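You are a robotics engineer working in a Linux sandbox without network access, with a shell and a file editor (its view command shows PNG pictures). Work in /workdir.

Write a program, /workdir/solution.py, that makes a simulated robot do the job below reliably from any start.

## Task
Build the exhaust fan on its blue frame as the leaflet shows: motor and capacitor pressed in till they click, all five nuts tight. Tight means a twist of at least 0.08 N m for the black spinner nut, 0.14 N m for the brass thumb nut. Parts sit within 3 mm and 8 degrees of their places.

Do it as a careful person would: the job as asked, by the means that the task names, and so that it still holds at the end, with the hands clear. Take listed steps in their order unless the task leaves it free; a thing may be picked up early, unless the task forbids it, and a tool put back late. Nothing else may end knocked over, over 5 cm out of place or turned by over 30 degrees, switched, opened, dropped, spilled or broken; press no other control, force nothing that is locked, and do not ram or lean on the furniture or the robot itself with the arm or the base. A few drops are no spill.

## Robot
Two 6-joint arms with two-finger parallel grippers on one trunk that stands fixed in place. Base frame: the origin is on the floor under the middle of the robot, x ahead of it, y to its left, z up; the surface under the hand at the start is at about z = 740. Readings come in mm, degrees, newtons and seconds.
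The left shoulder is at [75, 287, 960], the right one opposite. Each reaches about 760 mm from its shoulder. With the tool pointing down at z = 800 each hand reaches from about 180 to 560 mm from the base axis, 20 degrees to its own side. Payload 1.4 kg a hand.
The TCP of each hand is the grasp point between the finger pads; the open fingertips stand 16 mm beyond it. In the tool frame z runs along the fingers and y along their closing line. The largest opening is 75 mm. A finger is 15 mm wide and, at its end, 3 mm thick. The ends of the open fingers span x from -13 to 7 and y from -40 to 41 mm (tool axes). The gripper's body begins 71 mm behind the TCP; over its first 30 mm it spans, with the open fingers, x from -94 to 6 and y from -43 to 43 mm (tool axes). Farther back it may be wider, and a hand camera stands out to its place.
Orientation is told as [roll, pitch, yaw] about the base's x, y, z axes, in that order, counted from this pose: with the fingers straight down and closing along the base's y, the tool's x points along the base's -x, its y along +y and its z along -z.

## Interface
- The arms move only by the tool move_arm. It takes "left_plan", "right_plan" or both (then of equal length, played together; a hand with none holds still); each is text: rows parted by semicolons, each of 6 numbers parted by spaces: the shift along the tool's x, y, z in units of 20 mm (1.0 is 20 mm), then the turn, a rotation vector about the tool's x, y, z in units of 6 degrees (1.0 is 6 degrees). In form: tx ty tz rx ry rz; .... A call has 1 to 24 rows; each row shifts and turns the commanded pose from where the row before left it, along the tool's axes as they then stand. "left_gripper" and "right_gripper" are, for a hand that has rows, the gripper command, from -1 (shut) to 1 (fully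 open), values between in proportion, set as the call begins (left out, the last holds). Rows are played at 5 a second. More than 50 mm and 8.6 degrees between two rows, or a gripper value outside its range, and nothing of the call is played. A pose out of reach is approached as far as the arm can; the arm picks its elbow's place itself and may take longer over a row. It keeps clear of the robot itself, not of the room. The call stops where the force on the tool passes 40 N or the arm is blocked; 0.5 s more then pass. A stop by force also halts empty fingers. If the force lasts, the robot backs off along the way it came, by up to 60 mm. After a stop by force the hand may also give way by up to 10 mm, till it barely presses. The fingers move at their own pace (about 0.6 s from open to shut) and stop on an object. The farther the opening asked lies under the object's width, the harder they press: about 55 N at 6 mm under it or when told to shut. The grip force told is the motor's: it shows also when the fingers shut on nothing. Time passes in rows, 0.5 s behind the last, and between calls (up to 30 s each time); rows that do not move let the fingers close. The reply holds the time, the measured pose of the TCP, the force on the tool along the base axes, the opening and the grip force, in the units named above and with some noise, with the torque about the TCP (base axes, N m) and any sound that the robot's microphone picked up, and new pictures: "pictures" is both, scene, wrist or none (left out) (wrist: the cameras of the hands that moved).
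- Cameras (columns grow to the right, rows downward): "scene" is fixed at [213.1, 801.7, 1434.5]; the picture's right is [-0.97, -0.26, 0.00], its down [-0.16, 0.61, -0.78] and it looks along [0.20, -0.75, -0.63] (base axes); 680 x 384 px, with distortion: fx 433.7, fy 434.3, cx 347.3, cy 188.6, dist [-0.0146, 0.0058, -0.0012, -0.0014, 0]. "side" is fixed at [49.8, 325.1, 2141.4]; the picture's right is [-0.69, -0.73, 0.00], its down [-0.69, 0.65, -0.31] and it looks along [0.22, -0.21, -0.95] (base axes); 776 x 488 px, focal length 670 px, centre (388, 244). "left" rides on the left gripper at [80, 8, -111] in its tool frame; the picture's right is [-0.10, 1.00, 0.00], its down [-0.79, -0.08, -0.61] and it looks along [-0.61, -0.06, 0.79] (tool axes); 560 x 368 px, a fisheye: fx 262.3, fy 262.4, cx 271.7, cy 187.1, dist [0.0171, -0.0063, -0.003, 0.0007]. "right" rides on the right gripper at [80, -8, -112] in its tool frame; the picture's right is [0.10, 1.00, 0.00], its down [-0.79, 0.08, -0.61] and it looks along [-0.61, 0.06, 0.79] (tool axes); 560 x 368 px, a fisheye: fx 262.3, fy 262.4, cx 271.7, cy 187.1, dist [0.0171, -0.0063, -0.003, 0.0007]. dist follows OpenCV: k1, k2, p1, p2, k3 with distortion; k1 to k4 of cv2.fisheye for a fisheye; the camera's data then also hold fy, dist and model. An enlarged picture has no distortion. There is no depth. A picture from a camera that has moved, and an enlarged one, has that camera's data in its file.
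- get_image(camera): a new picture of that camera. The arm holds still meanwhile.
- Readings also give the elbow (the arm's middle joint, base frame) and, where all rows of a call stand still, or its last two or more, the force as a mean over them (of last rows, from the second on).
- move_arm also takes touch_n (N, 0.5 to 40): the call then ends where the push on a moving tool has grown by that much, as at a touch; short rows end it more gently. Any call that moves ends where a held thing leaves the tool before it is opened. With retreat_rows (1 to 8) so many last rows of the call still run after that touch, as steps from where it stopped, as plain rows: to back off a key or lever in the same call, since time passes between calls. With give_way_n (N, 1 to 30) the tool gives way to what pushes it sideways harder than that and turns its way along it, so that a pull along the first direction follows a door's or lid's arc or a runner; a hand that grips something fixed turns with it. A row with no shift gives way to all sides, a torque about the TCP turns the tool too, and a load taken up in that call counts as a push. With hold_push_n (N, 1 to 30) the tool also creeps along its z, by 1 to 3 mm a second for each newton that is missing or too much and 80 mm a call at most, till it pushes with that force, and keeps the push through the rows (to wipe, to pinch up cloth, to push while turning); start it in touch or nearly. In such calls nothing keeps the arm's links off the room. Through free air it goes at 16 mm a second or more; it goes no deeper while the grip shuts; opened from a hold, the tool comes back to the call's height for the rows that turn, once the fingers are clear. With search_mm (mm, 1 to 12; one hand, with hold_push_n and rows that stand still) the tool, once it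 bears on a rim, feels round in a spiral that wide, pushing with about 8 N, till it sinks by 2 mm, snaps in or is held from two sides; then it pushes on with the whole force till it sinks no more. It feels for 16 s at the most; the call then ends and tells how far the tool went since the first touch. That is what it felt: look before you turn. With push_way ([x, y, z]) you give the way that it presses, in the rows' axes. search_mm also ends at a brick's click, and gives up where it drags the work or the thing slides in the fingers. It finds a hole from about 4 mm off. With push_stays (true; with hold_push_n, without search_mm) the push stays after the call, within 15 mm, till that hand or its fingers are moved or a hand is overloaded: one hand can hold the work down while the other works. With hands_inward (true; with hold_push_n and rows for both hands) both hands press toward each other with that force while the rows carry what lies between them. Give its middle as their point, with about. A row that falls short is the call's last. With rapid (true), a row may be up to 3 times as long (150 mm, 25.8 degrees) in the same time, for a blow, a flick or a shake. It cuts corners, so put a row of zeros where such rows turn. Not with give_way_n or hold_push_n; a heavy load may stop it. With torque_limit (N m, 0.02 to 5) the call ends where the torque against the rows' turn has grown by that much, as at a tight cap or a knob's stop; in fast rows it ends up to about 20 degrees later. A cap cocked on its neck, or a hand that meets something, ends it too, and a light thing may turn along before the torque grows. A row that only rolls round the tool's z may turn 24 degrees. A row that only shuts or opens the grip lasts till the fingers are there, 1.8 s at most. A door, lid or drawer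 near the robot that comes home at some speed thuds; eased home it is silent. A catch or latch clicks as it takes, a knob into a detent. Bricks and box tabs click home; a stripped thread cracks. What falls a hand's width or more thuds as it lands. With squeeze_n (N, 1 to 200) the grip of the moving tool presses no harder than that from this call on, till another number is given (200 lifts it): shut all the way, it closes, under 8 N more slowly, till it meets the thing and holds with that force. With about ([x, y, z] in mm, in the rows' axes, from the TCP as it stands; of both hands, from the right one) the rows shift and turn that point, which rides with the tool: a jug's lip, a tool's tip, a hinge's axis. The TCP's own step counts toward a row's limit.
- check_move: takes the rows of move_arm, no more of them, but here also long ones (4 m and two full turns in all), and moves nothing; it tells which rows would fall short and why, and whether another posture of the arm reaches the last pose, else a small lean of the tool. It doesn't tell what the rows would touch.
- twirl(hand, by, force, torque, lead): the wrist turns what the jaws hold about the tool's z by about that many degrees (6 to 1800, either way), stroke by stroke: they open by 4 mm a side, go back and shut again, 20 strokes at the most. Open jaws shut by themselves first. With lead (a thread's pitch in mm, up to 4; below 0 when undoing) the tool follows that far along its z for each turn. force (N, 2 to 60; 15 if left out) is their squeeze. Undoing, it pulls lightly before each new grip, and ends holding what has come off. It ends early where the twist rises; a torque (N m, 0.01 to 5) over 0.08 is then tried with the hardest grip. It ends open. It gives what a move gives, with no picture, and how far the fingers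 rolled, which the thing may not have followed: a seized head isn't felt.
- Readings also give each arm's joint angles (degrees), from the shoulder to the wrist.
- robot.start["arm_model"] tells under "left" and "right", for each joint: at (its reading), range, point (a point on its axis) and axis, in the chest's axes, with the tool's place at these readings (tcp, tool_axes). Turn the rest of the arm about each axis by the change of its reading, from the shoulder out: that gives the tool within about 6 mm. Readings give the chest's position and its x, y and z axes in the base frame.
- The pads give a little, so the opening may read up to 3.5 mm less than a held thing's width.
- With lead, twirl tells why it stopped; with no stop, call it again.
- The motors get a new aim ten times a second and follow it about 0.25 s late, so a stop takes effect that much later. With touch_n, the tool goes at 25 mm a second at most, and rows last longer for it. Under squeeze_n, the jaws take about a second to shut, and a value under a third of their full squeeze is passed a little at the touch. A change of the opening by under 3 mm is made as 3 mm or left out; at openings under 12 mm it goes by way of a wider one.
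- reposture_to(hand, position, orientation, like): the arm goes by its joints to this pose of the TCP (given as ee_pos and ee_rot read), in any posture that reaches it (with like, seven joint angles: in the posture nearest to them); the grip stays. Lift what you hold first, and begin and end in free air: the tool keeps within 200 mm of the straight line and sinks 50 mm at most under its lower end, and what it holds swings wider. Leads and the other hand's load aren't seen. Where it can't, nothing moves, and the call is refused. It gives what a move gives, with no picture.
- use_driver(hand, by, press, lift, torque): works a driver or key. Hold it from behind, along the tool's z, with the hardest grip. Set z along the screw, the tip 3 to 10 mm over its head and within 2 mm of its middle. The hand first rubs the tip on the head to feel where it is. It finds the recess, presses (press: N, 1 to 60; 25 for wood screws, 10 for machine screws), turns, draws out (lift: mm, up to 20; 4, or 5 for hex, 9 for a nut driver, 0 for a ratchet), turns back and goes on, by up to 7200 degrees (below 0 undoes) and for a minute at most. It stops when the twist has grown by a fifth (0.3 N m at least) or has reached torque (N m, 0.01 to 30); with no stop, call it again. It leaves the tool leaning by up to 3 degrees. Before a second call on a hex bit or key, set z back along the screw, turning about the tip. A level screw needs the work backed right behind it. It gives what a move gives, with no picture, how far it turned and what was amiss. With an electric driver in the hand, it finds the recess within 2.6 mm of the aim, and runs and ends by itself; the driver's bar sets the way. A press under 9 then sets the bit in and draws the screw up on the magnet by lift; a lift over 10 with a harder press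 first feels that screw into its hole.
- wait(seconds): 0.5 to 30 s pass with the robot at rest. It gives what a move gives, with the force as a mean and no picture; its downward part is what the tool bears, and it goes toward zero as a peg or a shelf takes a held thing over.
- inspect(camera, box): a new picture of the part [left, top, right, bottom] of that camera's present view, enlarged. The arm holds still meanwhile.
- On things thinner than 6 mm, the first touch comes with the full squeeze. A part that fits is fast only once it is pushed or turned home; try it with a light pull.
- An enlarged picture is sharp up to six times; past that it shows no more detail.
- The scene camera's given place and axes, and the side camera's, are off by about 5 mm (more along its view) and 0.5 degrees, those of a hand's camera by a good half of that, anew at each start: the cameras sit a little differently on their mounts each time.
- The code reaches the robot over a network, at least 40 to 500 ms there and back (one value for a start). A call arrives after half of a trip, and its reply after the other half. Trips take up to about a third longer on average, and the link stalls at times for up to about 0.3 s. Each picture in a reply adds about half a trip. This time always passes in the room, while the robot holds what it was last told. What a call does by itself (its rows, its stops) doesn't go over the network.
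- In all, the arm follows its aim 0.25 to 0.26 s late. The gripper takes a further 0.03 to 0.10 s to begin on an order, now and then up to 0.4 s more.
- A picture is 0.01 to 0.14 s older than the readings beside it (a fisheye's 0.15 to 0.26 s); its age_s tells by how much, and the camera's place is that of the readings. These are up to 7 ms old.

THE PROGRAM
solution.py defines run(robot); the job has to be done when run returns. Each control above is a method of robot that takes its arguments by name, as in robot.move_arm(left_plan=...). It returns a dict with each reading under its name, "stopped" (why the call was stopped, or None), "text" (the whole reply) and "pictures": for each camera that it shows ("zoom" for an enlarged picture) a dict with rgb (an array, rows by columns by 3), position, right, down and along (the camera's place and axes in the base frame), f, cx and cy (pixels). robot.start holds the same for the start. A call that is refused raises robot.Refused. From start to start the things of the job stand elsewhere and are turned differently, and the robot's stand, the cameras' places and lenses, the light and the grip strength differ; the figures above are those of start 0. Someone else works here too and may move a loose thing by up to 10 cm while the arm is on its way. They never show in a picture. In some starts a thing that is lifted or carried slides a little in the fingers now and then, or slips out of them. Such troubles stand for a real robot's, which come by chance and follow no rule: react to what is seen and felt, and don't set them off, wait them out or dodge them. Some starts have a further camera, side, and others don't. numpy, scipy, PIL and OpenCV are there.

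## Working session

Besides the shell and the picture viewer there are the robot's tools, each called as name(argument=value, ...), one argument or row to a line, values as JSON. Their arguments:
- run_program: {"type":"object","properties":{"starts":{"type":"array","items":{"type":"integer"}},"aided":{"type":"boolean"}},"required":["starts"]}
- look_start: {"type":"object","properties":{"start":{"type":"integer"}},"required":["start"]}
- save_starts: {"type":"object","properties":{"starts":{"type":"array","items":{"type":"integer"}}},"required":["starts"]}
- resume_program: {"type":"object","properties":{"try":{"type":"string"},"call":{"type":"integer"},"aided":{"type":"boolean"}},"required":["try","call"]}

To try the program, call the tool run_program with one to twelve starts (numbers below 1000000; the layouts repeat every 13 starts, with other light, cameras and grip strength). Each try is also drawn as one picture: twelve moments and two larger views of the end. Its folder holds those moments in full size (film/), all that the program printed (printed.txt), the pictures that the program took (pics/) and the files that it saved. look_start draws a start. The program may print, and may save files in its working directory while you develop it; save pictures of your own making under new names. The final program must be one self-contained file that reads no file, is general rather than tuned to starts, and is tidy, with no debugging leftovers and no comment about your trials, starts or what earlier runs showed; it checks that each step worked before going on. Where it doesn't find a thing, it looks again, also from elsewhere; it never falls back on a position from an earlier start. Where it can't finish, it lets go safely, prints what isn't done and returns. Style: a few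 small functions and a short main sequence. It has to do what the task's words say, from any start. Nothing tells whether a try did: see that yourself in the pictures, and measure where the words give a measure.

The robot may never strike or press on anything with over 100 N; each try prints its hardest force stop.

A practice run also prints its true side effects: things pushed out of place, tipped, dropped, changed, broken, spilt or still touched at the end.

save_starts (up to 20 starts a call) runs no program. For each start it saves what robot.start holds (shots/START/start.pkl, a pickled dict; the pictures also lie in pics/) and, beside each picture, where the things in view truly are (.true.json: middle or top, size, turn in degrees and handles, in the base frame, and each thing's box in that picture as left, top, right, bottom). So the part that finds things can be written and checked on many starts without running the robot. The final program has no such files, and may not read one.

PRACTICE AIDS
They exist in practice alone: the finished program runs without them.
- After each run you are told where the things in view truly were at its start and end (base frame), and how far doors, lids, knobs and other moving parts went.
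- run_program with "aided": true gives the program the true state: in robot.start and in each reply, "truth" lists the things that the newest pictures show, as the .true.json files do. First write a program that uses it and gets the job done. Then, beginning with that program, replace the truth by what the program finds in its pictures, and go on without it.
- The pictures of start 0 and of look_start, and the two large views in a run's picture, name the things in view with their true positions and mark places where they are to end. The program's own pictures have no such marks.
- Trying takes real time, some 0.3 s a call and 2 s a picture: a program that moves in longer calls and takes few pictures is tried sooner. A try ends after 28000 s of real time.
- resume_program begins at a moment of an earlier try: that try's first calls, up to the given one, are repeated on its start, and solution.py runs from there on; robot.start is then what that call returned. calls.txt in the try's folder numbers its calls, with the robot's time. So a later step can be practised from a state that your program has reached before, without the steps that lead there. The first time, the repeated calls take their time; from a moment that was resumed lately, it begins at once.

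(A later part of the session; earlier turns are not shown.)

```bash
cd /workdir && cat src/50_hand.py src/60_travel.py src/70_calibrate.py src/75_bench.py
```

```text
# ---------------------------------------------------------------- moving a hand

FULLY_OPEN = 74.9
GEAR_PLAY = np.array([0.15, 0, 0, 0.1, 0.1, 0.08])  # how far each link can trail its motor
FRICTION_TRAIL = np.array([0.06, 0.3, 0.2, 0.35, 0, 0.4])  # how far each sliding motor trails its aim
EAGERNESS = np.array([0.5, 0.5, 0.5, 0, 0, 0])  # by how many rows each joint follows sooner than the wrist


def row_text(before, after):
    step = inverse(before) @ after
    return " ".join("%.5f" % value for value in np.r_[step[:3, 3] / 20, turn_of(step) / 6])


def nearest_on(path, reading):
    """Where along its path a stopped arm now aims."""
    between = [moved(a, change_to(b, a) * share) for a, b in zip(path, path[1:]) for share in np.linspace(0, 1, 25)]
    return min(between, key=lambda aim: norm(change_to(aim, reading)))


def in_step(start, path):
    """The path with the big joints held back, so that they keep time with the slower wrist."""
    if len(path) < 3:
        return path
    path = np.vstack([start, path, path[-1]])
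    return path[1:] - EAGERNESS * np.diff(path, axis=0)


class Hand:
    """One arm. Its poses are true ones: the readings corrected by the errors found in calibration."""

    def __init__(self, robot, side):
        self.robot, self.side, self.reply = robot, side, robot.start
        self.errors = np.zeros(12)  # six joint offsets, a shift of the shoulder, a turn of the camera
        self.aim, self.angles = self.reading, joints_for(side, self.reading)
        self.mount = inverse(self.reading) @ camera_pose(robot.start["pictures"][side])
        self.lens = robot.start["pictures"][side]
        self.load, self.at_rest, self.clicked = None, True, False

    @property
    def reading(self):
        roll, pitch, yaw = self.reply[self.side + "_ee_rot"]
        return pose(self.reply[self.side + "_ee_pos"], turn(z=yaw) @ turn(y=pitch) @ turn(x=roll) @ FINGERS_DOWN)

    @property
    def opening(self):
        return self.reply[self.side + "_width"]

    @property
    def force(self):
        return np.array(self.reply[self.side + "_ft_force"])

    @property
    def twist(self):
        return self.reply[self.side + "_wrist_torque"][2]

    @property
    def strain(self):
        """How far the hand is from where it is aimed."""
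        return change_to(self.aim, self.reading)

    @property
    def tool(self):
        return self.corrected(self.angles)

    @property
    def goal(self):
        return self.corrected(joints_for(self.side, self.aim))

    def corrected(self, angles):
        return pose(self.errors[6:9]) @ forward(self.side, angles + self.errors[:6])

    def joints(self, tool):
        return joints_for(self.side, pose(-self.errors[6:9]) @ tool) - self.errors[:6]

    def slack(self, tool):
        """How many degrees the joint nearest to its limit has left at a pose."""
        joints = self.joints(tool)
        return np.minimum(joints - JOINT_LOW, JOINT_HIGH - joints).min(-1)

    def camera_at(self, tool):
        return tool @ pose(rotation=turn(*self.errors[9:])) @ self.mount

    def call(self, control, **arguments):
        self.reply, self.at_rest = getattr(self.robot, control)(**arguments), control == "wait"
        self.clicked |= any(sound in str(self.reply.get("heard")) for sound in ("snap", "click"))
        motors = joints_for(self.side, self.reading)
        self.angles = np.clip(self.angles, motors - GEAR_PLAY, motors + GEAR_PLAY)
        return self.reply

    def rest(self):
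        if not self.at_rest:
            self.call("wait", seconds=0.5)

    def play(self, path, opening=None, **options):
        """Plays joint angles as rows. Gives the reason if the arm was stopped."""
        if opening is not None:
            options[self.side + "_gripper"] = float(np.clip(2 * opening / FULLY_OPEN - 1, -1, 1))
        for first in range(0, len(path), 23):
            rows = in_step(joints_for(self.side, self.aim), np.clip(path[first:first + 23], JOINT_LOW, JOINT_HIGH))
            part = [self.aim] + [forward(self.side, joints) for joints in rows]
            options[self.side + "_plan"] = ";".join(map(row_text, part, part[1:]))
            stopped = self.call("move_arm", **options)["stopped"]
            self.aim = part[-1]
            if stopped:
                self.aim = self.reading if "measured" in stopped else nearest_on(part, self.reading)
                return stopped
        return None

    def straight(self, start, end, step):
        change = change_to(end, start)
        count = int(max(norm(change[:3]) / step, norm(change[3:]) / min(7.5, step))) + 1
        return [self.joints(moved(start, change * (k + 1) / count)) for k in range(count)]

    def swung(self, start, end, step=40):
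        first, last = self.joints(start), self.joints(end)
        for count in itertools.count(1 + int(abs(last - first).max() / 8)):
            path = np.linspace(first, last, count + 1)
            tools = [forward(self.side, joints) for joints in path]
            changes = np.array(list(map(change_to, tools, tools[1:])))
            if norm(changes[:, :3], 1).max() < step and norm(changes[:, 3:], 1).max() < 8:
                return list(path[1:])

    def shift(self, change, step=12, **options):
        return self.play(self.straight(self.goal, moved(self.goal, change), step), **options)

    def move(self, tool, step=12, **options):
        """Goes straight by what is missing to the pose."""
        return self.shift(change_to(tool, self.tool), step, **options)

    def stay(self, rows=1, **options):
        return self.play([self.joints(self.goal)] * rows, **options)

    def relax(self):
        if norm(self.strain[:3]) > 3 or norm(self.strain[3:]) > 1.5:
            self.shift(-self.strain)

    def nudge(self, change):
        self.shift(change)
        if norm(self.strain[:3]) > 18:
            raise Trouble("something is in the way of the %s hand" % self.side)

    def settle(self, tool, within, tries=4):
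        gain, before = 0.9, np.zeros(6)
        for _ in range(tries):
            change = change_to(tool, self.tool)
            if norm(change[:3]) < within and norm(change[3:]) < within + 0.3:
                break
            gain *= 0.6 if change[:3] @ before[:3] < 0 else 1
            self.nudge(change * [1, 1, 1, 0.6, 0.6, 0.6] * gain)
            before = change

    def sink_to(self, tool, within, way=UP, tries=6):
        """Comes down to the pose in ever shorter steps: joints that keep sliding one way stick less."""
        for _ in range(tries):
            change = change_to(tool, self.tool)
            height = -change[:3] @ way
            aside = change[:3] + height * way
            if norm(aside) < within and abs(height) < 1.5:
                break
            self.nudge(np.r_[0.6 * aside - 0.55 * height * way, 0.5 * change[3:]])

    def check_load(self):
        if self.opening < self.load.kind.width - 5:
            raise Trouble("the %s has slipped out of the fingers" % self.load.kind.name)

    def view_blockers(self):
        return hand_shapes(self.tool, self.opening) + ([(self.load.shape, self.tool @ self.load.held)] if self.load else [])

    def view(self, picture):
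        return View(picture, self.camera_at(self.tool), self.view_blockers())

    def zoom(self, points):
        """An enlarged picture that holds the points."""
        self.rest()
        lens = View(self.lens, self.camera_at(self.tool))
        pixels = lens.pixels(points)
        low, high = pixels.min(0), pixels.max(0)
        size = np.clip((high - low).max(), 80, lens.size[1])
        corner = np.clip((low + high - size) / 2, 0, lens.size - size)
        reply = self.robot.inspect(camera=self.side, box=[int(v) for v in np.r_[corner, corner + size]])
        return self.view(reply["pictures"]["zoom"])

    def wide_view(self):
        self.rest()
        return self.view(self.robot.get_image(camera=self.side)["pictures"][self.side])


# ---------------------------------------------------------------- getting about

CLEAR_HEIGHT = TABLE + 145


def within_reach(hand, tool):
    inward = unit((SHOULDER[hand.side] - tool[:3, 3]) * [1, 1, 0])
    for _ in range(40):
        if hand.joints(tool)[2] > JOINT_LOW[2] + 3:
            break
        tool = moved(tool, 4 * inward)
    return tool


def hover(hand, tool):
    """The pose lifted till the hand and its load pass over everything."""
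    points = hand_corners(tool, FULLY_OPEN)
    if hand.load:
        points = np.vstack([points, carry(tool @ hand.load.held, hand.load.shape.points)])
    return within_reach(hand, raised(tool, max(0, CLEAR_HEIGHT - points[:, 2].min())))


def travel(hand, tool, **options):
    """Goes up, across above everything, and down to the pose."""
    if norm(hand.strain[:3]) > 9 or norm(hand.strain[3:]) > 3:
        hand.aim = hand.reading
    start, end = hover(hand, hand.goal), hover(hand, tool)
    across = [hover(hand, hand.corrected(joints)) for joints in hand.swung(start, end, 34)]
    path = hand.straight(hand.goal, start, 25)
    for before, after in zip([start] + across, across):
        path += hand.swung(before, after, 48)
    if norm(change_to(tool, end)) > 1:
        path += path[-1:] + hand.straight(end, tool, 25)
    stopped = hand.play(path, **options)
    if stopped:
        raise Trouble("the %s arm was stopped on its way: %s" % (hand.side, stopped))


def park(hand):
    outward = 1 if hand.side == "left" else -1
    aside = pose(SHOULDER[hand.side] + [190, 130 * outward, 30], tool_axes(35 * outward))
    if norm(change_to(aside, hand.goal)) > 20:
        travel(hand, aside)


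def look_pose(hand, point, distance, twist=0.0, slant=0.0):
    """A pose in free air from which the camera sees the point just beyond the fingertips, as steeply as it can."""
    toward = bearing(point - SHOULDER[hand.side])
    for further, lean, share in itertools.product((0, 50, 100, 200), np.arange(slant - 10, 56, 5), (1, 0.5, 0)):
        axes = tool_axes(toward, lean) @ turn(z=twist * share)
        target = hand.mount[:3, 3] * [1, 0, 1] + (distance + further) * turn(y=-17)[:, 2]
        tool = pose(point - axes @ target, axes)
        if hand.slack(tool) > 6 and hand_corners(tool, FULLY_OPEN)[:, 2].min() > CLEAR_HEIGHT - 1:
            return tool
    raise Trouble("the %s camera has no view of %s" % (hand.side, point.round()))


def look(hand, point, distance, twist=0.0, slant=0.0):
    travel(hand, look_pose(hand, np.asarray(point, float), distance, twist, slant))


# ---------------------------------------------------------------- calibration

CALIBRATION_LOOKS = [(300, 0, 0), (280, 55, 10), (380, 0, 25), (290, -55, 10), (270, 0, 35), (400, -25, 0)]
ERROR_SIZES = np.array([1, 1, 1.5, 5, 2, 3, 2, 2, 2, 0.4, 0.4, 0.4])


def find_mount(hand):
    """Finds where the camera sits on the hand, from the outline of the fingers."""
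    tool = hand.tool
    view = hand.zoom(carry(tool, [(7, -hand.opening / 2 - 14, -20), (7, hand.opening / 2 + 14, -20), (0, 0, 30)]))
    view.camera, view.blockers = hand.mount, []
    outline = finger_outline(hand.opening)
    doubt = [6, 6, 6, 0.02, 0.02, 0.02]
    guesses = [pose(unit(hand.mount[:3, 3]) * depth) for depth in (-8, -4, 0, 4, 8)]
    fingers, share = max((fit(outline, pose(), [view], doubt, 8, start) for start in slide(outline, guesses, view, 14, 0)),
                         key=lambda result: result[1])
    if share > 0.6:
        hand.mount = inverse(fingers) @ hand.mount
    return share > 0.6


def sight_frame(hand, near, yaws, reach):
    """Fits the frame in an enlarged picture while the arm's errors are still unknown."""
    view = hand.zoom(near + [(x, y, 40) for x in (-85 - reach, 85 + reach) for y in (-85 - reach, 85 + reach)])
    starts = slide(FRAME.shape, [pose(near, turn(z=yaw)) for yaw in yaws], view, reach + 15)[:6]
    doubt = [40, 40, 40, 8, 8, 10]
    rough = max((fit(FRAME.shape, start, [view], doubt, 16) for start in starts), key=lambda result: result[1])[0]
    place, share = max((fit(FRAME.shape, rough @ spun(90 * k), [view], doubt, 8) for k in range(4)),
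                       key=lambda result: result[1])
    return (place, inverse(view.camera) @ place) if share > 0.6 else (None, None)


def blue_spot(hand):
    """The middle of the largest blue patch on the table that the camera shows."""
    view = hand.wide_view()
    for pixels in blobs(colour_masks(view.rgb)["blue"]):
        points = ground_points(view, pixels, TABLE + 5)
        middle = (np.percentile(points, 3, 0) + np.percentile(points, 97, 0)) / 2
        if 200 < middle[0] < 800 and abs(middle[1]) < 450 and 70 < np.ptp(points[:, :2], axis=0).min() < 320:
            return middle - 5 * UP
    return None


def solve_errors(hands, sightings, frame):
    """The arms' errors that make all sightings agree on one frame lying flat. Gives it, and each sighting's miss."""
    def misses(values):
        for k, hand in enumerate(hands):
            hand.errors = values[12 * k:12 * k + 12]
        flat = pose((*values[24:26], TABLE), turn(z=values[26]))
        changes = [change_to(hand.camera_at(hand.corrected(angles)) @ seen, flat) for hand, angles, seen in sightings]
        return flat, np.array(changes) / [1, 1, 1, 0.25, 0.25, 0.25]

    start = np.r_[hands[0].errors, hands[1].errors, frame[:2, 3], bearing(frame[:, 0])]
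    best = least_squares(lambda v: np.r_[misses(v)[1].ravel(), v[:24] / np.tile(ERROR_SIZES, 2)], start,
                         loss="soft_l1", f_scale=2).x
    flat, left_over = misses(best)
    return flat, norm(left_over, 1)


def calibrate(hands):
    """Looks at the frame from several sides with each hand, to learn the errors of its joints and camera."""
    sightings, frame = [], None
    for hand, other in (hands, hands[::-1]):
        park(other)
        spots = [(480, 80, TABLE), (420, -120, TABLE), (400, 250, TABLE)] if frame is None else [frame[:3, 3]] * 3
        mounted, own = False, []
        for attempt in range(14):
            distance, twist, slant = CALIBRATION_LOOKS[attempt % len(CALIBRATION_LOOKS)]
            look(hand, frame[:3, 3] if own else spots[attempt % 3], distance + (0 if own else 70), twist, slant)
            mounted = mounted or find_mount(hand)
            place, seen = sight_frame(hand, frame[:3, 3], [bearing(frame[:, 0])], 15) if own else (None, None)
            if place is None:
                spot = blue_spot(hand)
                place, seen = (None, None) if spot is None else sight_frame(hand, spot, range(0, 90, 6), 25)
            if place is None or not mounted:
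                continue
            own.append((hand, hand.angles, seen))
            frame, misses = solve_errors(hands, sightings + own, place)
            if misses.max() > 8:  # the frame has been moved: only the newest sighting still holds
                sightings, own = [], own[-1:]
                frame, _ = solve_errors(hands, own, place)
            if len(own) == len(CALIBRATION_LOOKS):
                break
        if len(own) < 3:
            raise Trouble("the frame was not found")
        sightings += own
    return frame


# ---------------------------------------------------------------- what stands on the table

CELL, CORNER, CELLS = 2.0, np.array([0.0, -700.0]), (450, 700)
MARGINS = (1, 3, 5, 10)  # in cells


def cells_of(points):
    cells = np.clip(((points[..., :2] - CORNER) / CELL).round().astype(int), 0, np.array(CELLS) - 1)
    return cells[..., 0], cells[..., 1]


def disc(radius):
    return cv2.getStructuringElement(cv2.MORPH_ELLIPSE, (2 * int(radius) + 1,) * 2)


GROUND = np.stack([*(np.indices(CELLS) * CELL + CORNER[:, None, None]), np.full(CELLS, TABLE)], -1)


class Bench:
    """The hands, the frame, the board and the parts, as last seen."""

    def __init__(self, hands, frame):
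        self.hands, self.frame, self.board, self.parts = hands, Part(FRAME, frame), None, []
        self.bare = np.zeros(CELLS, bool)  # where the table's top has been seen

    @property
    def things(self):
        return [self.frame] + self.parts + ([self.board] if self.board else [])

    @property
    def built(self):
        return [part for part in self.parts if part.seat is not None]

    def loose(self, kind):
        return [part for part in self.parts if part.kind is kind and part.seat is None]

    def built_in(self, kind):
        return next((part for part in self.built if part.kind is kind), None)

    def put(self, thing, place):
        thing.place = place
        for part in self.built if thing is self.frame else []:
            part.place = place @ part.seat

    def heights(self, *without):
        """A map of how high the things stand."""
        heights = np.where(norm(GROUND[..., :2], 2) < 120, TABLE + 500, TABLE).astype(np.float32)
        for thing in self.things:
            if thing not in without and thing.held is None:
                points = carry(thing.place, thing.shape.fine_points).astype(np.float32)
                np.maximum.at(heights, cells_of(points), points[:, 2])
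        return heights

    def reliefs(self, *without):
        """The map of heights, with the things grown by each of the margins."""
        heights = self.heights(*without)
        return [cv2.dilate(heights, disc(margin)) for margin in MARGINS]

    def floor(self, point):
        on_board = self.board and BOARD.shape.distance(carry(inverse(self.board.place), [[*point[:2], TABLE + 4]]))[0] < 0
        return TABLE + (8 if on_board else 0)

    def blockers(self, *without):
        return [(thing.shape, thing.place) for thing in self.things
                if thing not in without and thing.held is None and thing.kind is not BOARD]

    def room(self, *without):
        """A map of how far it is to the nearest thing, step or edge."""
        heights = self.heights(*without)
        known = self.bare | (heights > TABLE)
        free = [known & (abs(heights - level) < 1) for level in (TABLE, TABLE + 8)]
        return sum(cv2.distanceTransform(area.astype(np.uint8), cv2.DIST_L2, 5) for area in free) * CELL
```

```bash
cd /workdir && cat src/78_plan.py src/82_handle.py
```

```text
# ---------------------------------------------------------------- choosing grips and routes

FINGERTIP = 16.3
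SPINS = np.arange(0, 360, 10)
NEVER = 1e6


@dataclass
class Grips:
    """Ways to hold a kind of part: one row for each style, one column for each spin about the part's axis."""
    tools: np.ndarray  # the tool's poses in the part's axes
    widths: np.ndarray
    leans: np.ndarray  # of the fingers from the part's axis
    costs: np.ndarray


@dataclass
class Plan:
    hand: Hand
    part: Part
    grip: np.ndarray  # the tool's pose in the part's axes
    width: float
    goal: np.ndarray  # where the part is to go
    final: bool

    @property
    def opening(self):
        return opening_for(self.part.kind, self.width)


def opening_for(kind, width):
    return min(FULLY_OPEN, width + 2 * kind.room)


@cache
def finger_points(opening):
    tip, root = (Shape(Block(piece)) for piece in (FINGER_TIP, FINGER_ROOT))
    points = np.vstack([tip.points, root.points[::3]]) + [0, opening / 2, 0]
    return np.vstack([points, points * [1, -1, 1]])


BODY_POINTS = np.vstack([point for shape in (PALM, CAMERA) for point in (shape.skin(19), shape.points[::40])])


def spread(tools, points):
    """The points of a hand at each of a stack of tool poses."""
    return points @ tools[:, :3, :3].transpose(0, 2, 1) + tools[:, None, :3, 3]


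@cache
def grips_for(kind):
    def pinch(z, overreach, axes):
        return pose((0, kind.pinch_aside, z), axes) @ pose((0, 0, overreach - FINGERTIP))

    most = 150 if len(kind.tilts) > 1 else 50
    styles = [(pinch(z, overreach, tool_axes(0, lean)), kind.width, lean, rank + abs(lean) / 25)
              for rank, (z, overreach) in enumerate(kind.pinches) for lean in range(-most, most + 1, 5)]
    length = 2 * kind.shape.middle[2]
    if 90 in kind.tilts and length < 60:
        styles += [(pinch(length / 2, 5, turn(x=way) @ FINGERS_DOWN), length, 90, 6) for way in (90, -90)]
    tools = np.array([[spun(spin) @ style[0] for spin in SPINS] for style in styles])
    widths, leans, costs = (np.array(column, float) for column in list(zip(*styles))[1:])
    costs = np.repeat(costs[:, None], len(SPINS), 1)
    period = kind.symmetry // 10 or 1
    for row, width in enumerate(widths):
        fingers = finger_points(opening_for(kind, width))
        gaps = [kind.shape.distance(spread(tools[row, :period], points).reshape(-1, 3)).reshape(period, -1).min(1)
                for points in (fingers[fingers[:, 2] > -5], fingers[fingers[:, 2] <= -5], BODY_POINTS)]
        clear = (gaps[0] > 1) & (gaps[1] > 3) & (gaps[2] > 9)
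        costs[row] += np.tile(np.where(clear, 0, NEVER), len(SPINS) // period)
    if kind.pinch_aside:
        costs[:, SPINS % 90 != 0] = NEVER
    return Grips(tools, widths, leans, costs)


def grip_costs(hand, kind, place, reliefs, rise=40):
    """What each grip costs for a part at a place, when the hand comes down from the given rise."""
    grips = grips_for(kind)
    tools = place @ grips.tools
    rows, columns = np.nonzero((grips.costs < NEVER) & (tools[..., 2, 2] < -0.52) & (abs(tools[..., 2, 1]) < 0.66))
    tools = tools[rows, columns]
    slack = np.minimum(hand.slack(tools), hand.slack(pose(rise * UP) @ tools))
    costs = np.full(grips.costs.shape, NEVER)
    for width in set(grips.widths):
        chosen = (slack > 4) & (grips.widths[rows] == width)
        fingers, body = (spread(tools[chosen], points) for points in (finger_points(opening_for(kind, width)), BODY_POINTS))
        at_fingers, at_body = cells_of(fingers), cells_of(body)
        tight = [(fingers[..., 2] - relief[at_fingers]).min(1) < 1.4 for relief in reliefs]
        tight += [(body[..., 2] - relief[at_body]).min(1) < gap for relief, gap in zip(reliefs[2:], (3, 12))]
        costs[rows[chosen], columns[chosen]] = np.dot([NEVER, 6, 2, 0.7, NEVER, 3], tight) + np.maximum(
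            30 - slack[chosen], 0) ** 2 / 100
    return costs + grips.costs + 8 * abs((place @ grips.tools)[..., 2, 1])


def lying(place):
    """The rotation of a part laid down with its top toward x."""
    over = place[:3, :3] if abs(place[2, 2]) < 0.7 else turn(y=90)
    return turn(z=-bearing(over[:, 2])) @ over


def resting(kind, spot, rotation):
    return pose(spot - UP * (kind.shape.points @ rotation[2]).min(), rotation) @ pose(-kind.shape.middle * [0, 0, rotation[2, 2] < 0.7])


def free_spots(bench, part, keep_clear=None):
    """Some places, well apart, where the part could be set down."""
    room = bench.room(part) * (1 if keep_clear is None else ~keep_clear(GROUND))
    room = np.minimum(room - part.shape.reach, cv2.distanceTransform((room > 0).astype(np.uint8), cv2.DIST_L2, 5) * CELL
                      - part.shape.reach)
    room[(abs(GROUND[..., 1]) > 330) | (GROUND[..., 0] > 600)] = 0
    spots = []
    for x, y in itertools.product((280, 400, 500), (-240, -120, 0, 120, 240)):
        scores = np.minimum(room, 35) - 0.2 * norm(GROUND[..., :2] - (x, y), 2) - NEVER * (room < 8)
        spot = GROUND.reshape(-1, 3)[scores.argmax()].copy()
        if scores.max() > -NEVER / 2 and all(norm(spot[:2] - other[:2]) > 60 for other in spots):
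            spots.append(np.r_[spot[:2], bench.floor(spot)])
    return spots


def cheapest(starts, ends, symmetry):
    """The best grip for going from one table of costs to another: its cost, hand, style, spin and further spin."""
    shifts = range(0, len(SPINS), symmetry // 10 or 1)
    total = starts + np.min([np.roll(ends, -shift, -1) for shift in shifts], 0)
    hand, style, spin = np.unravel_index(total.argmin(), total.shape)
    shift = min(shifts, key=lambda shift: ends[hand, style, (spin + shift) % len(SPINS)])
    return total.min(), hand, style, spin, shift


def plan_move(bench, part, goals, symmetry, rise=40, dislike=lambda hand, tools: 0, keep_clear=None):
    """The first move of the best route that takes the part to one of the goals, by way of free spots if need be.
    dislike gives further costs for the tool's poses at a goal."""
    kind, reliefs, grips = part.kind, bench.reliefs(part), grips_for(part.kind)

    def costs_at(place, rise=40):
        return np.array([grip_costs(hand, kind, place, reliefs, rise) for hand in bench.hands])

    def options(start, targets):
        for place, ends, freedom, rest in targets:
            cost, *choice = cheapest(start, ends, freedom)
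            yield cost + rest, place, rest == 0, choice

    def best(start, targets):
        return min(options(start, targets), key=lambda option: option[0])

    targets = [(goal, costs_at(goal, rise) + [dislike(hand, goal @ grips.tools) + 0 * grips.costs for hand in bench.hands],
                symmetry, 0) for goal in goals]
    here = costs_at(part.place)
    if best(here, targets)[0] > 12:
        spots = free_spots(bench, part, keep_clear)
        stages = [[resting(kind, spot, np.eye(3)) for spot in spots]]
        if part.tilt > 20:
            stages.append([resting(kind, spot, turn(z=yaw) @ lying(part.place)) for spot in spots for yaw in range(0, 360, 30)])
        for stage, freedom in zip(stages, (0, kind.symmetry)):
            tables = [(place, costs_at(place)) for place in stage]
            onward = [(place, table, freedom, 8 + best(table, targets)[0]) for place, table in tables]
            targets += sorted(onward, key=lambda target: target[3])[:16]
    cost, place, final, (hand, style, spin, shift) = best(here, targets)
    if cost >= NEVER:
        raise Trouble("no grip takes the %s to its place" % kind.name)
    return Plan(bench.hands[hand], part, grips.tools[style, spin], grips.widths[style], place @ spun(SPINS[shift]), final)


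# ---------------------------------------------------------------- picking up and setting down

def around(points, reach):
    return np.vstack([points + reach * way for way in np.r_[np.eye(3), -np.eye(3)]])


def picture_of(bench, hand, points, *without):
    view = hand.zoom(points)
    view.blockers += bench.blockers(*without)
    return view


def sight(bench, hand, thing, reach):
    """Looks at a thing from where the hand is, and notes its pose. Tells if it is there."""
    view = picture_of(bench, hand, around(thing.points[::5], reach), thing)
    guess = raised(thing.place, bench.floor(thing.middle) - thing.points[:, 2].min())
    place, mark = examine(thing.kind, view, [guess], reach)
    if mark > 0.35:
        bench.put(thing, place)
    return mark > 0.35


def sight_load(hand, view):
    """Notes how the held part sits between the fingers; it may have slid or swung. Tells how well it showed."""
    part, tool = hand.load, hand.tool
    view = copy(view)
    view.blockers = hand_shapes(tool, hand.opening)
    doubt, axes = [2, 1, 2, 1.5, 3, 1.5], tool[:3, :3]
    place, share = fit_well(part.shape, tool @ part.held, view, doubt, 14, axes)
    if share < 0.55:
        ray = unit(hand.mount[:3, 3] * [-1, 0, -1])
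        guesses = [tool @ pose(depth * ray, turn(y=swing)) @ part.held
                   for depth in range(-8, 21, 4) for swing in range(-36, 37, 6)]
        for guess in slide(part.shape, guesses, view, 18, ways=view.camera[:3, :2].T)[:5]:
            other, other_share = fit_well(part.shape, guess, view, doubt, 9, axes)
            if other_share > share + 0.05 and abs(change_to(other, place)[:3] @ axes[:, 1]) < 4:
                place, share = other, other_share
    if share > 0.35:
        part.held = inverse(tool) @ place
    return share


def load_points(hand):
    return around(carry(hand.tool @ hand.load.held, hand.load.shape.points[::5]), 10)


def way_out(tool):
    """The direction that is as nearly upward as the fingers can go without moving sideways."""
    return unit(UP - tool[2, 1] * tool[:3, 1])


def backed_off(tool, distance):
    return moved(tool, distance * way_out(tool))


def standing_off(bench, hand, tool, opening):
    """The pose backed off so far that the fingers meet nothing when the arm arrives a little wide of it."""
    relief = bench.reliefs()[2]
    for distance in range(40, 140, 5):
        fingers = carry(backed_off(tool, distance), finger_points(opening))
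        if (fingers[:, 2] - relief[cells_of(fingers)]).min() > 14:
            break
    return within_reach(hand, backed_off(tool, distance))


def pick(bench, plan):
    """Takes the part. Tells if it did: one that lies otherwise than planned needs a new plan."""
    hand, part, planned = plan.hand, plan.part, plan.part.place
    above = standing_off(bench, hand, planned @ plan.grip, plan.opening)
    travel(hand, above, opening=plan.opening)
    for within, reach in ((3, 14), (1.5, 5)):
        hand.settle(above, within)
        if not sight(bench, hand, part, reach):
            raise Trouble("the %s is not where it was" % part.kind.name)
        above = backed_off(part.place @ plan.grip, 17)
        if abs(change_to(part.place, planned)).max() > 12 or hand.slack(above) < 3:
            return False
    hand.sink_to(part.place @ plan.grip, 1.2, way_out(above))
    part.held = inverse(hand.tool) @ part.place
    part.held[1, 3] = inverse(plan.grip)[1, 3]
    hand.stay(opening=0)
    hand.load = part
    hand.shift(40 * UP, 10)
    if not -4.5 < hand.opening - plan.width < 2:
        raise Trouble("the fingers missed the %s" % part.kind.name)
    return True


def let_go(bench, hand, opening):
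    hand.relax()
    part, hand.load = hand.load, None
    bench.put(part, hand.tool @ part.held)
    part.held = None
    hand.stay(opening=opening)


def set_down(bench, plan):
    hand, part = plan.hand, plan.part
    travel(hand, raised(plan.goal, 35) @ inverse(part.held))
    sight_load(hand, hand.zoom(load_points(hand)))
    hand.sink_to(raised(plan.goal, 5) @ inverse(part.held), 2)
    hand.shift(-14 * UP, 3, touch_n=5)
    let_go(bench, hand, plan.opening)
    bench.put(part, plan.goal)
    hand.move(standing_off(bench, hand, hand.tool, plan.opening), 10)
    if not sight(bench, hand, part, 10):
        raise Trouble("the %s did not stay where it was put" % part.kind.name)


def fetch(bench, part, goals, symmetry, **wishes):
    """Gets the part into a hand that can take it to one of the goals, setting it down on the way if need be."""
    for _ in range(7):
        plan = plan_move(bench, part, goals, symmetry, **wishes)
        for other in bench.hands:
            if other is not plan.hand:
                park(other)
        if pick(bench, plan):
            if plan.final:
                return plan
            set_down(bench, plan)
    raise Trouble("the %s could not be brought into reach" % part.kind.name)


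# ---------------------------------------------------------------- bringing the frame within reach

def stud_points(frame):
    return carry(frame, [(*stud, 0) for stud in STUDS])


def covers(frame, points, margin):
    return abs(carry(inverse(frame), points)[..., :2]).max(-1) < 80 + margin


def choose_site(bench):
    """A place for the frame at which a hand can stand upright over every stud, with little in the way."""
    light = [part for part in bench.parts if part.kind not in (DUCT, GUARD, SPACER)]
    room = bench.room(bench.frame, *light) * (bench.heights(bench.frame, *light) == TABLE)
    plate = np.array(list(itertools.product(np.linspace(-80, 80, 17), np.linspace(-80, 80, 17), [0])))
    outlines = [part.points[::10] for part in light]

    def cost(site):
        far = {side: norm((stud_points(site) - SHOULDER[side])[:, :2], 1) for side in SHOULDER}
        strain = {side: np.maximum(far[side] - 400, 0) ** 2 / 1000 + NEVER * (far[side] > 450) for side in far}
        gap = room[cells_of(carry(site, plate))].min()
        if gap < 8:
            return NEVER
        return (np.minimum(strain["right"], strain["left"] + 2).sum() + max(far["right"].mean() - 450, 0) / 10
                + max(far["left"].mean() - 450, 0) / 10 + max(25 - gap, 0) / 4 + max(300 - site[0, 3], 0) / 20
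                + sum(2 * covers(site, outline, 12).any() for outline in outlines))

    sites = [pose((x, y, TABLE), turn(z=yaw)) for x in range(260, 421, 10) for y in range(-200, 201, 10)
             for yaw in range(0, 90, 15)]
    site = min(sites, key=cost)
    if cost(site) >= NEVER:
        raise Trouble("there is no room to work on the frame")
    return site


def bring_frame(bench):
    site = choose_site(bench)

    def in_the_way(points):
        return covers(site, points, 25) | covers(bench.frame.place, points, 10)

    for part in bench.parts:
        if covers(site, part.points, 12).any():
            rotation = np.eye(3) if part.tilt < 20 else part.place[:3, :3]
            spots = [resting(part.kind, spot, rotation) for spot in free_spots(bench, part, in_the_way)]
            set_down(bench, fetch(bench, part, spots, 0, keep_clear=in_the_way))
    set_down(bench, fetch(bench, bench.frame, [site], 90))
```

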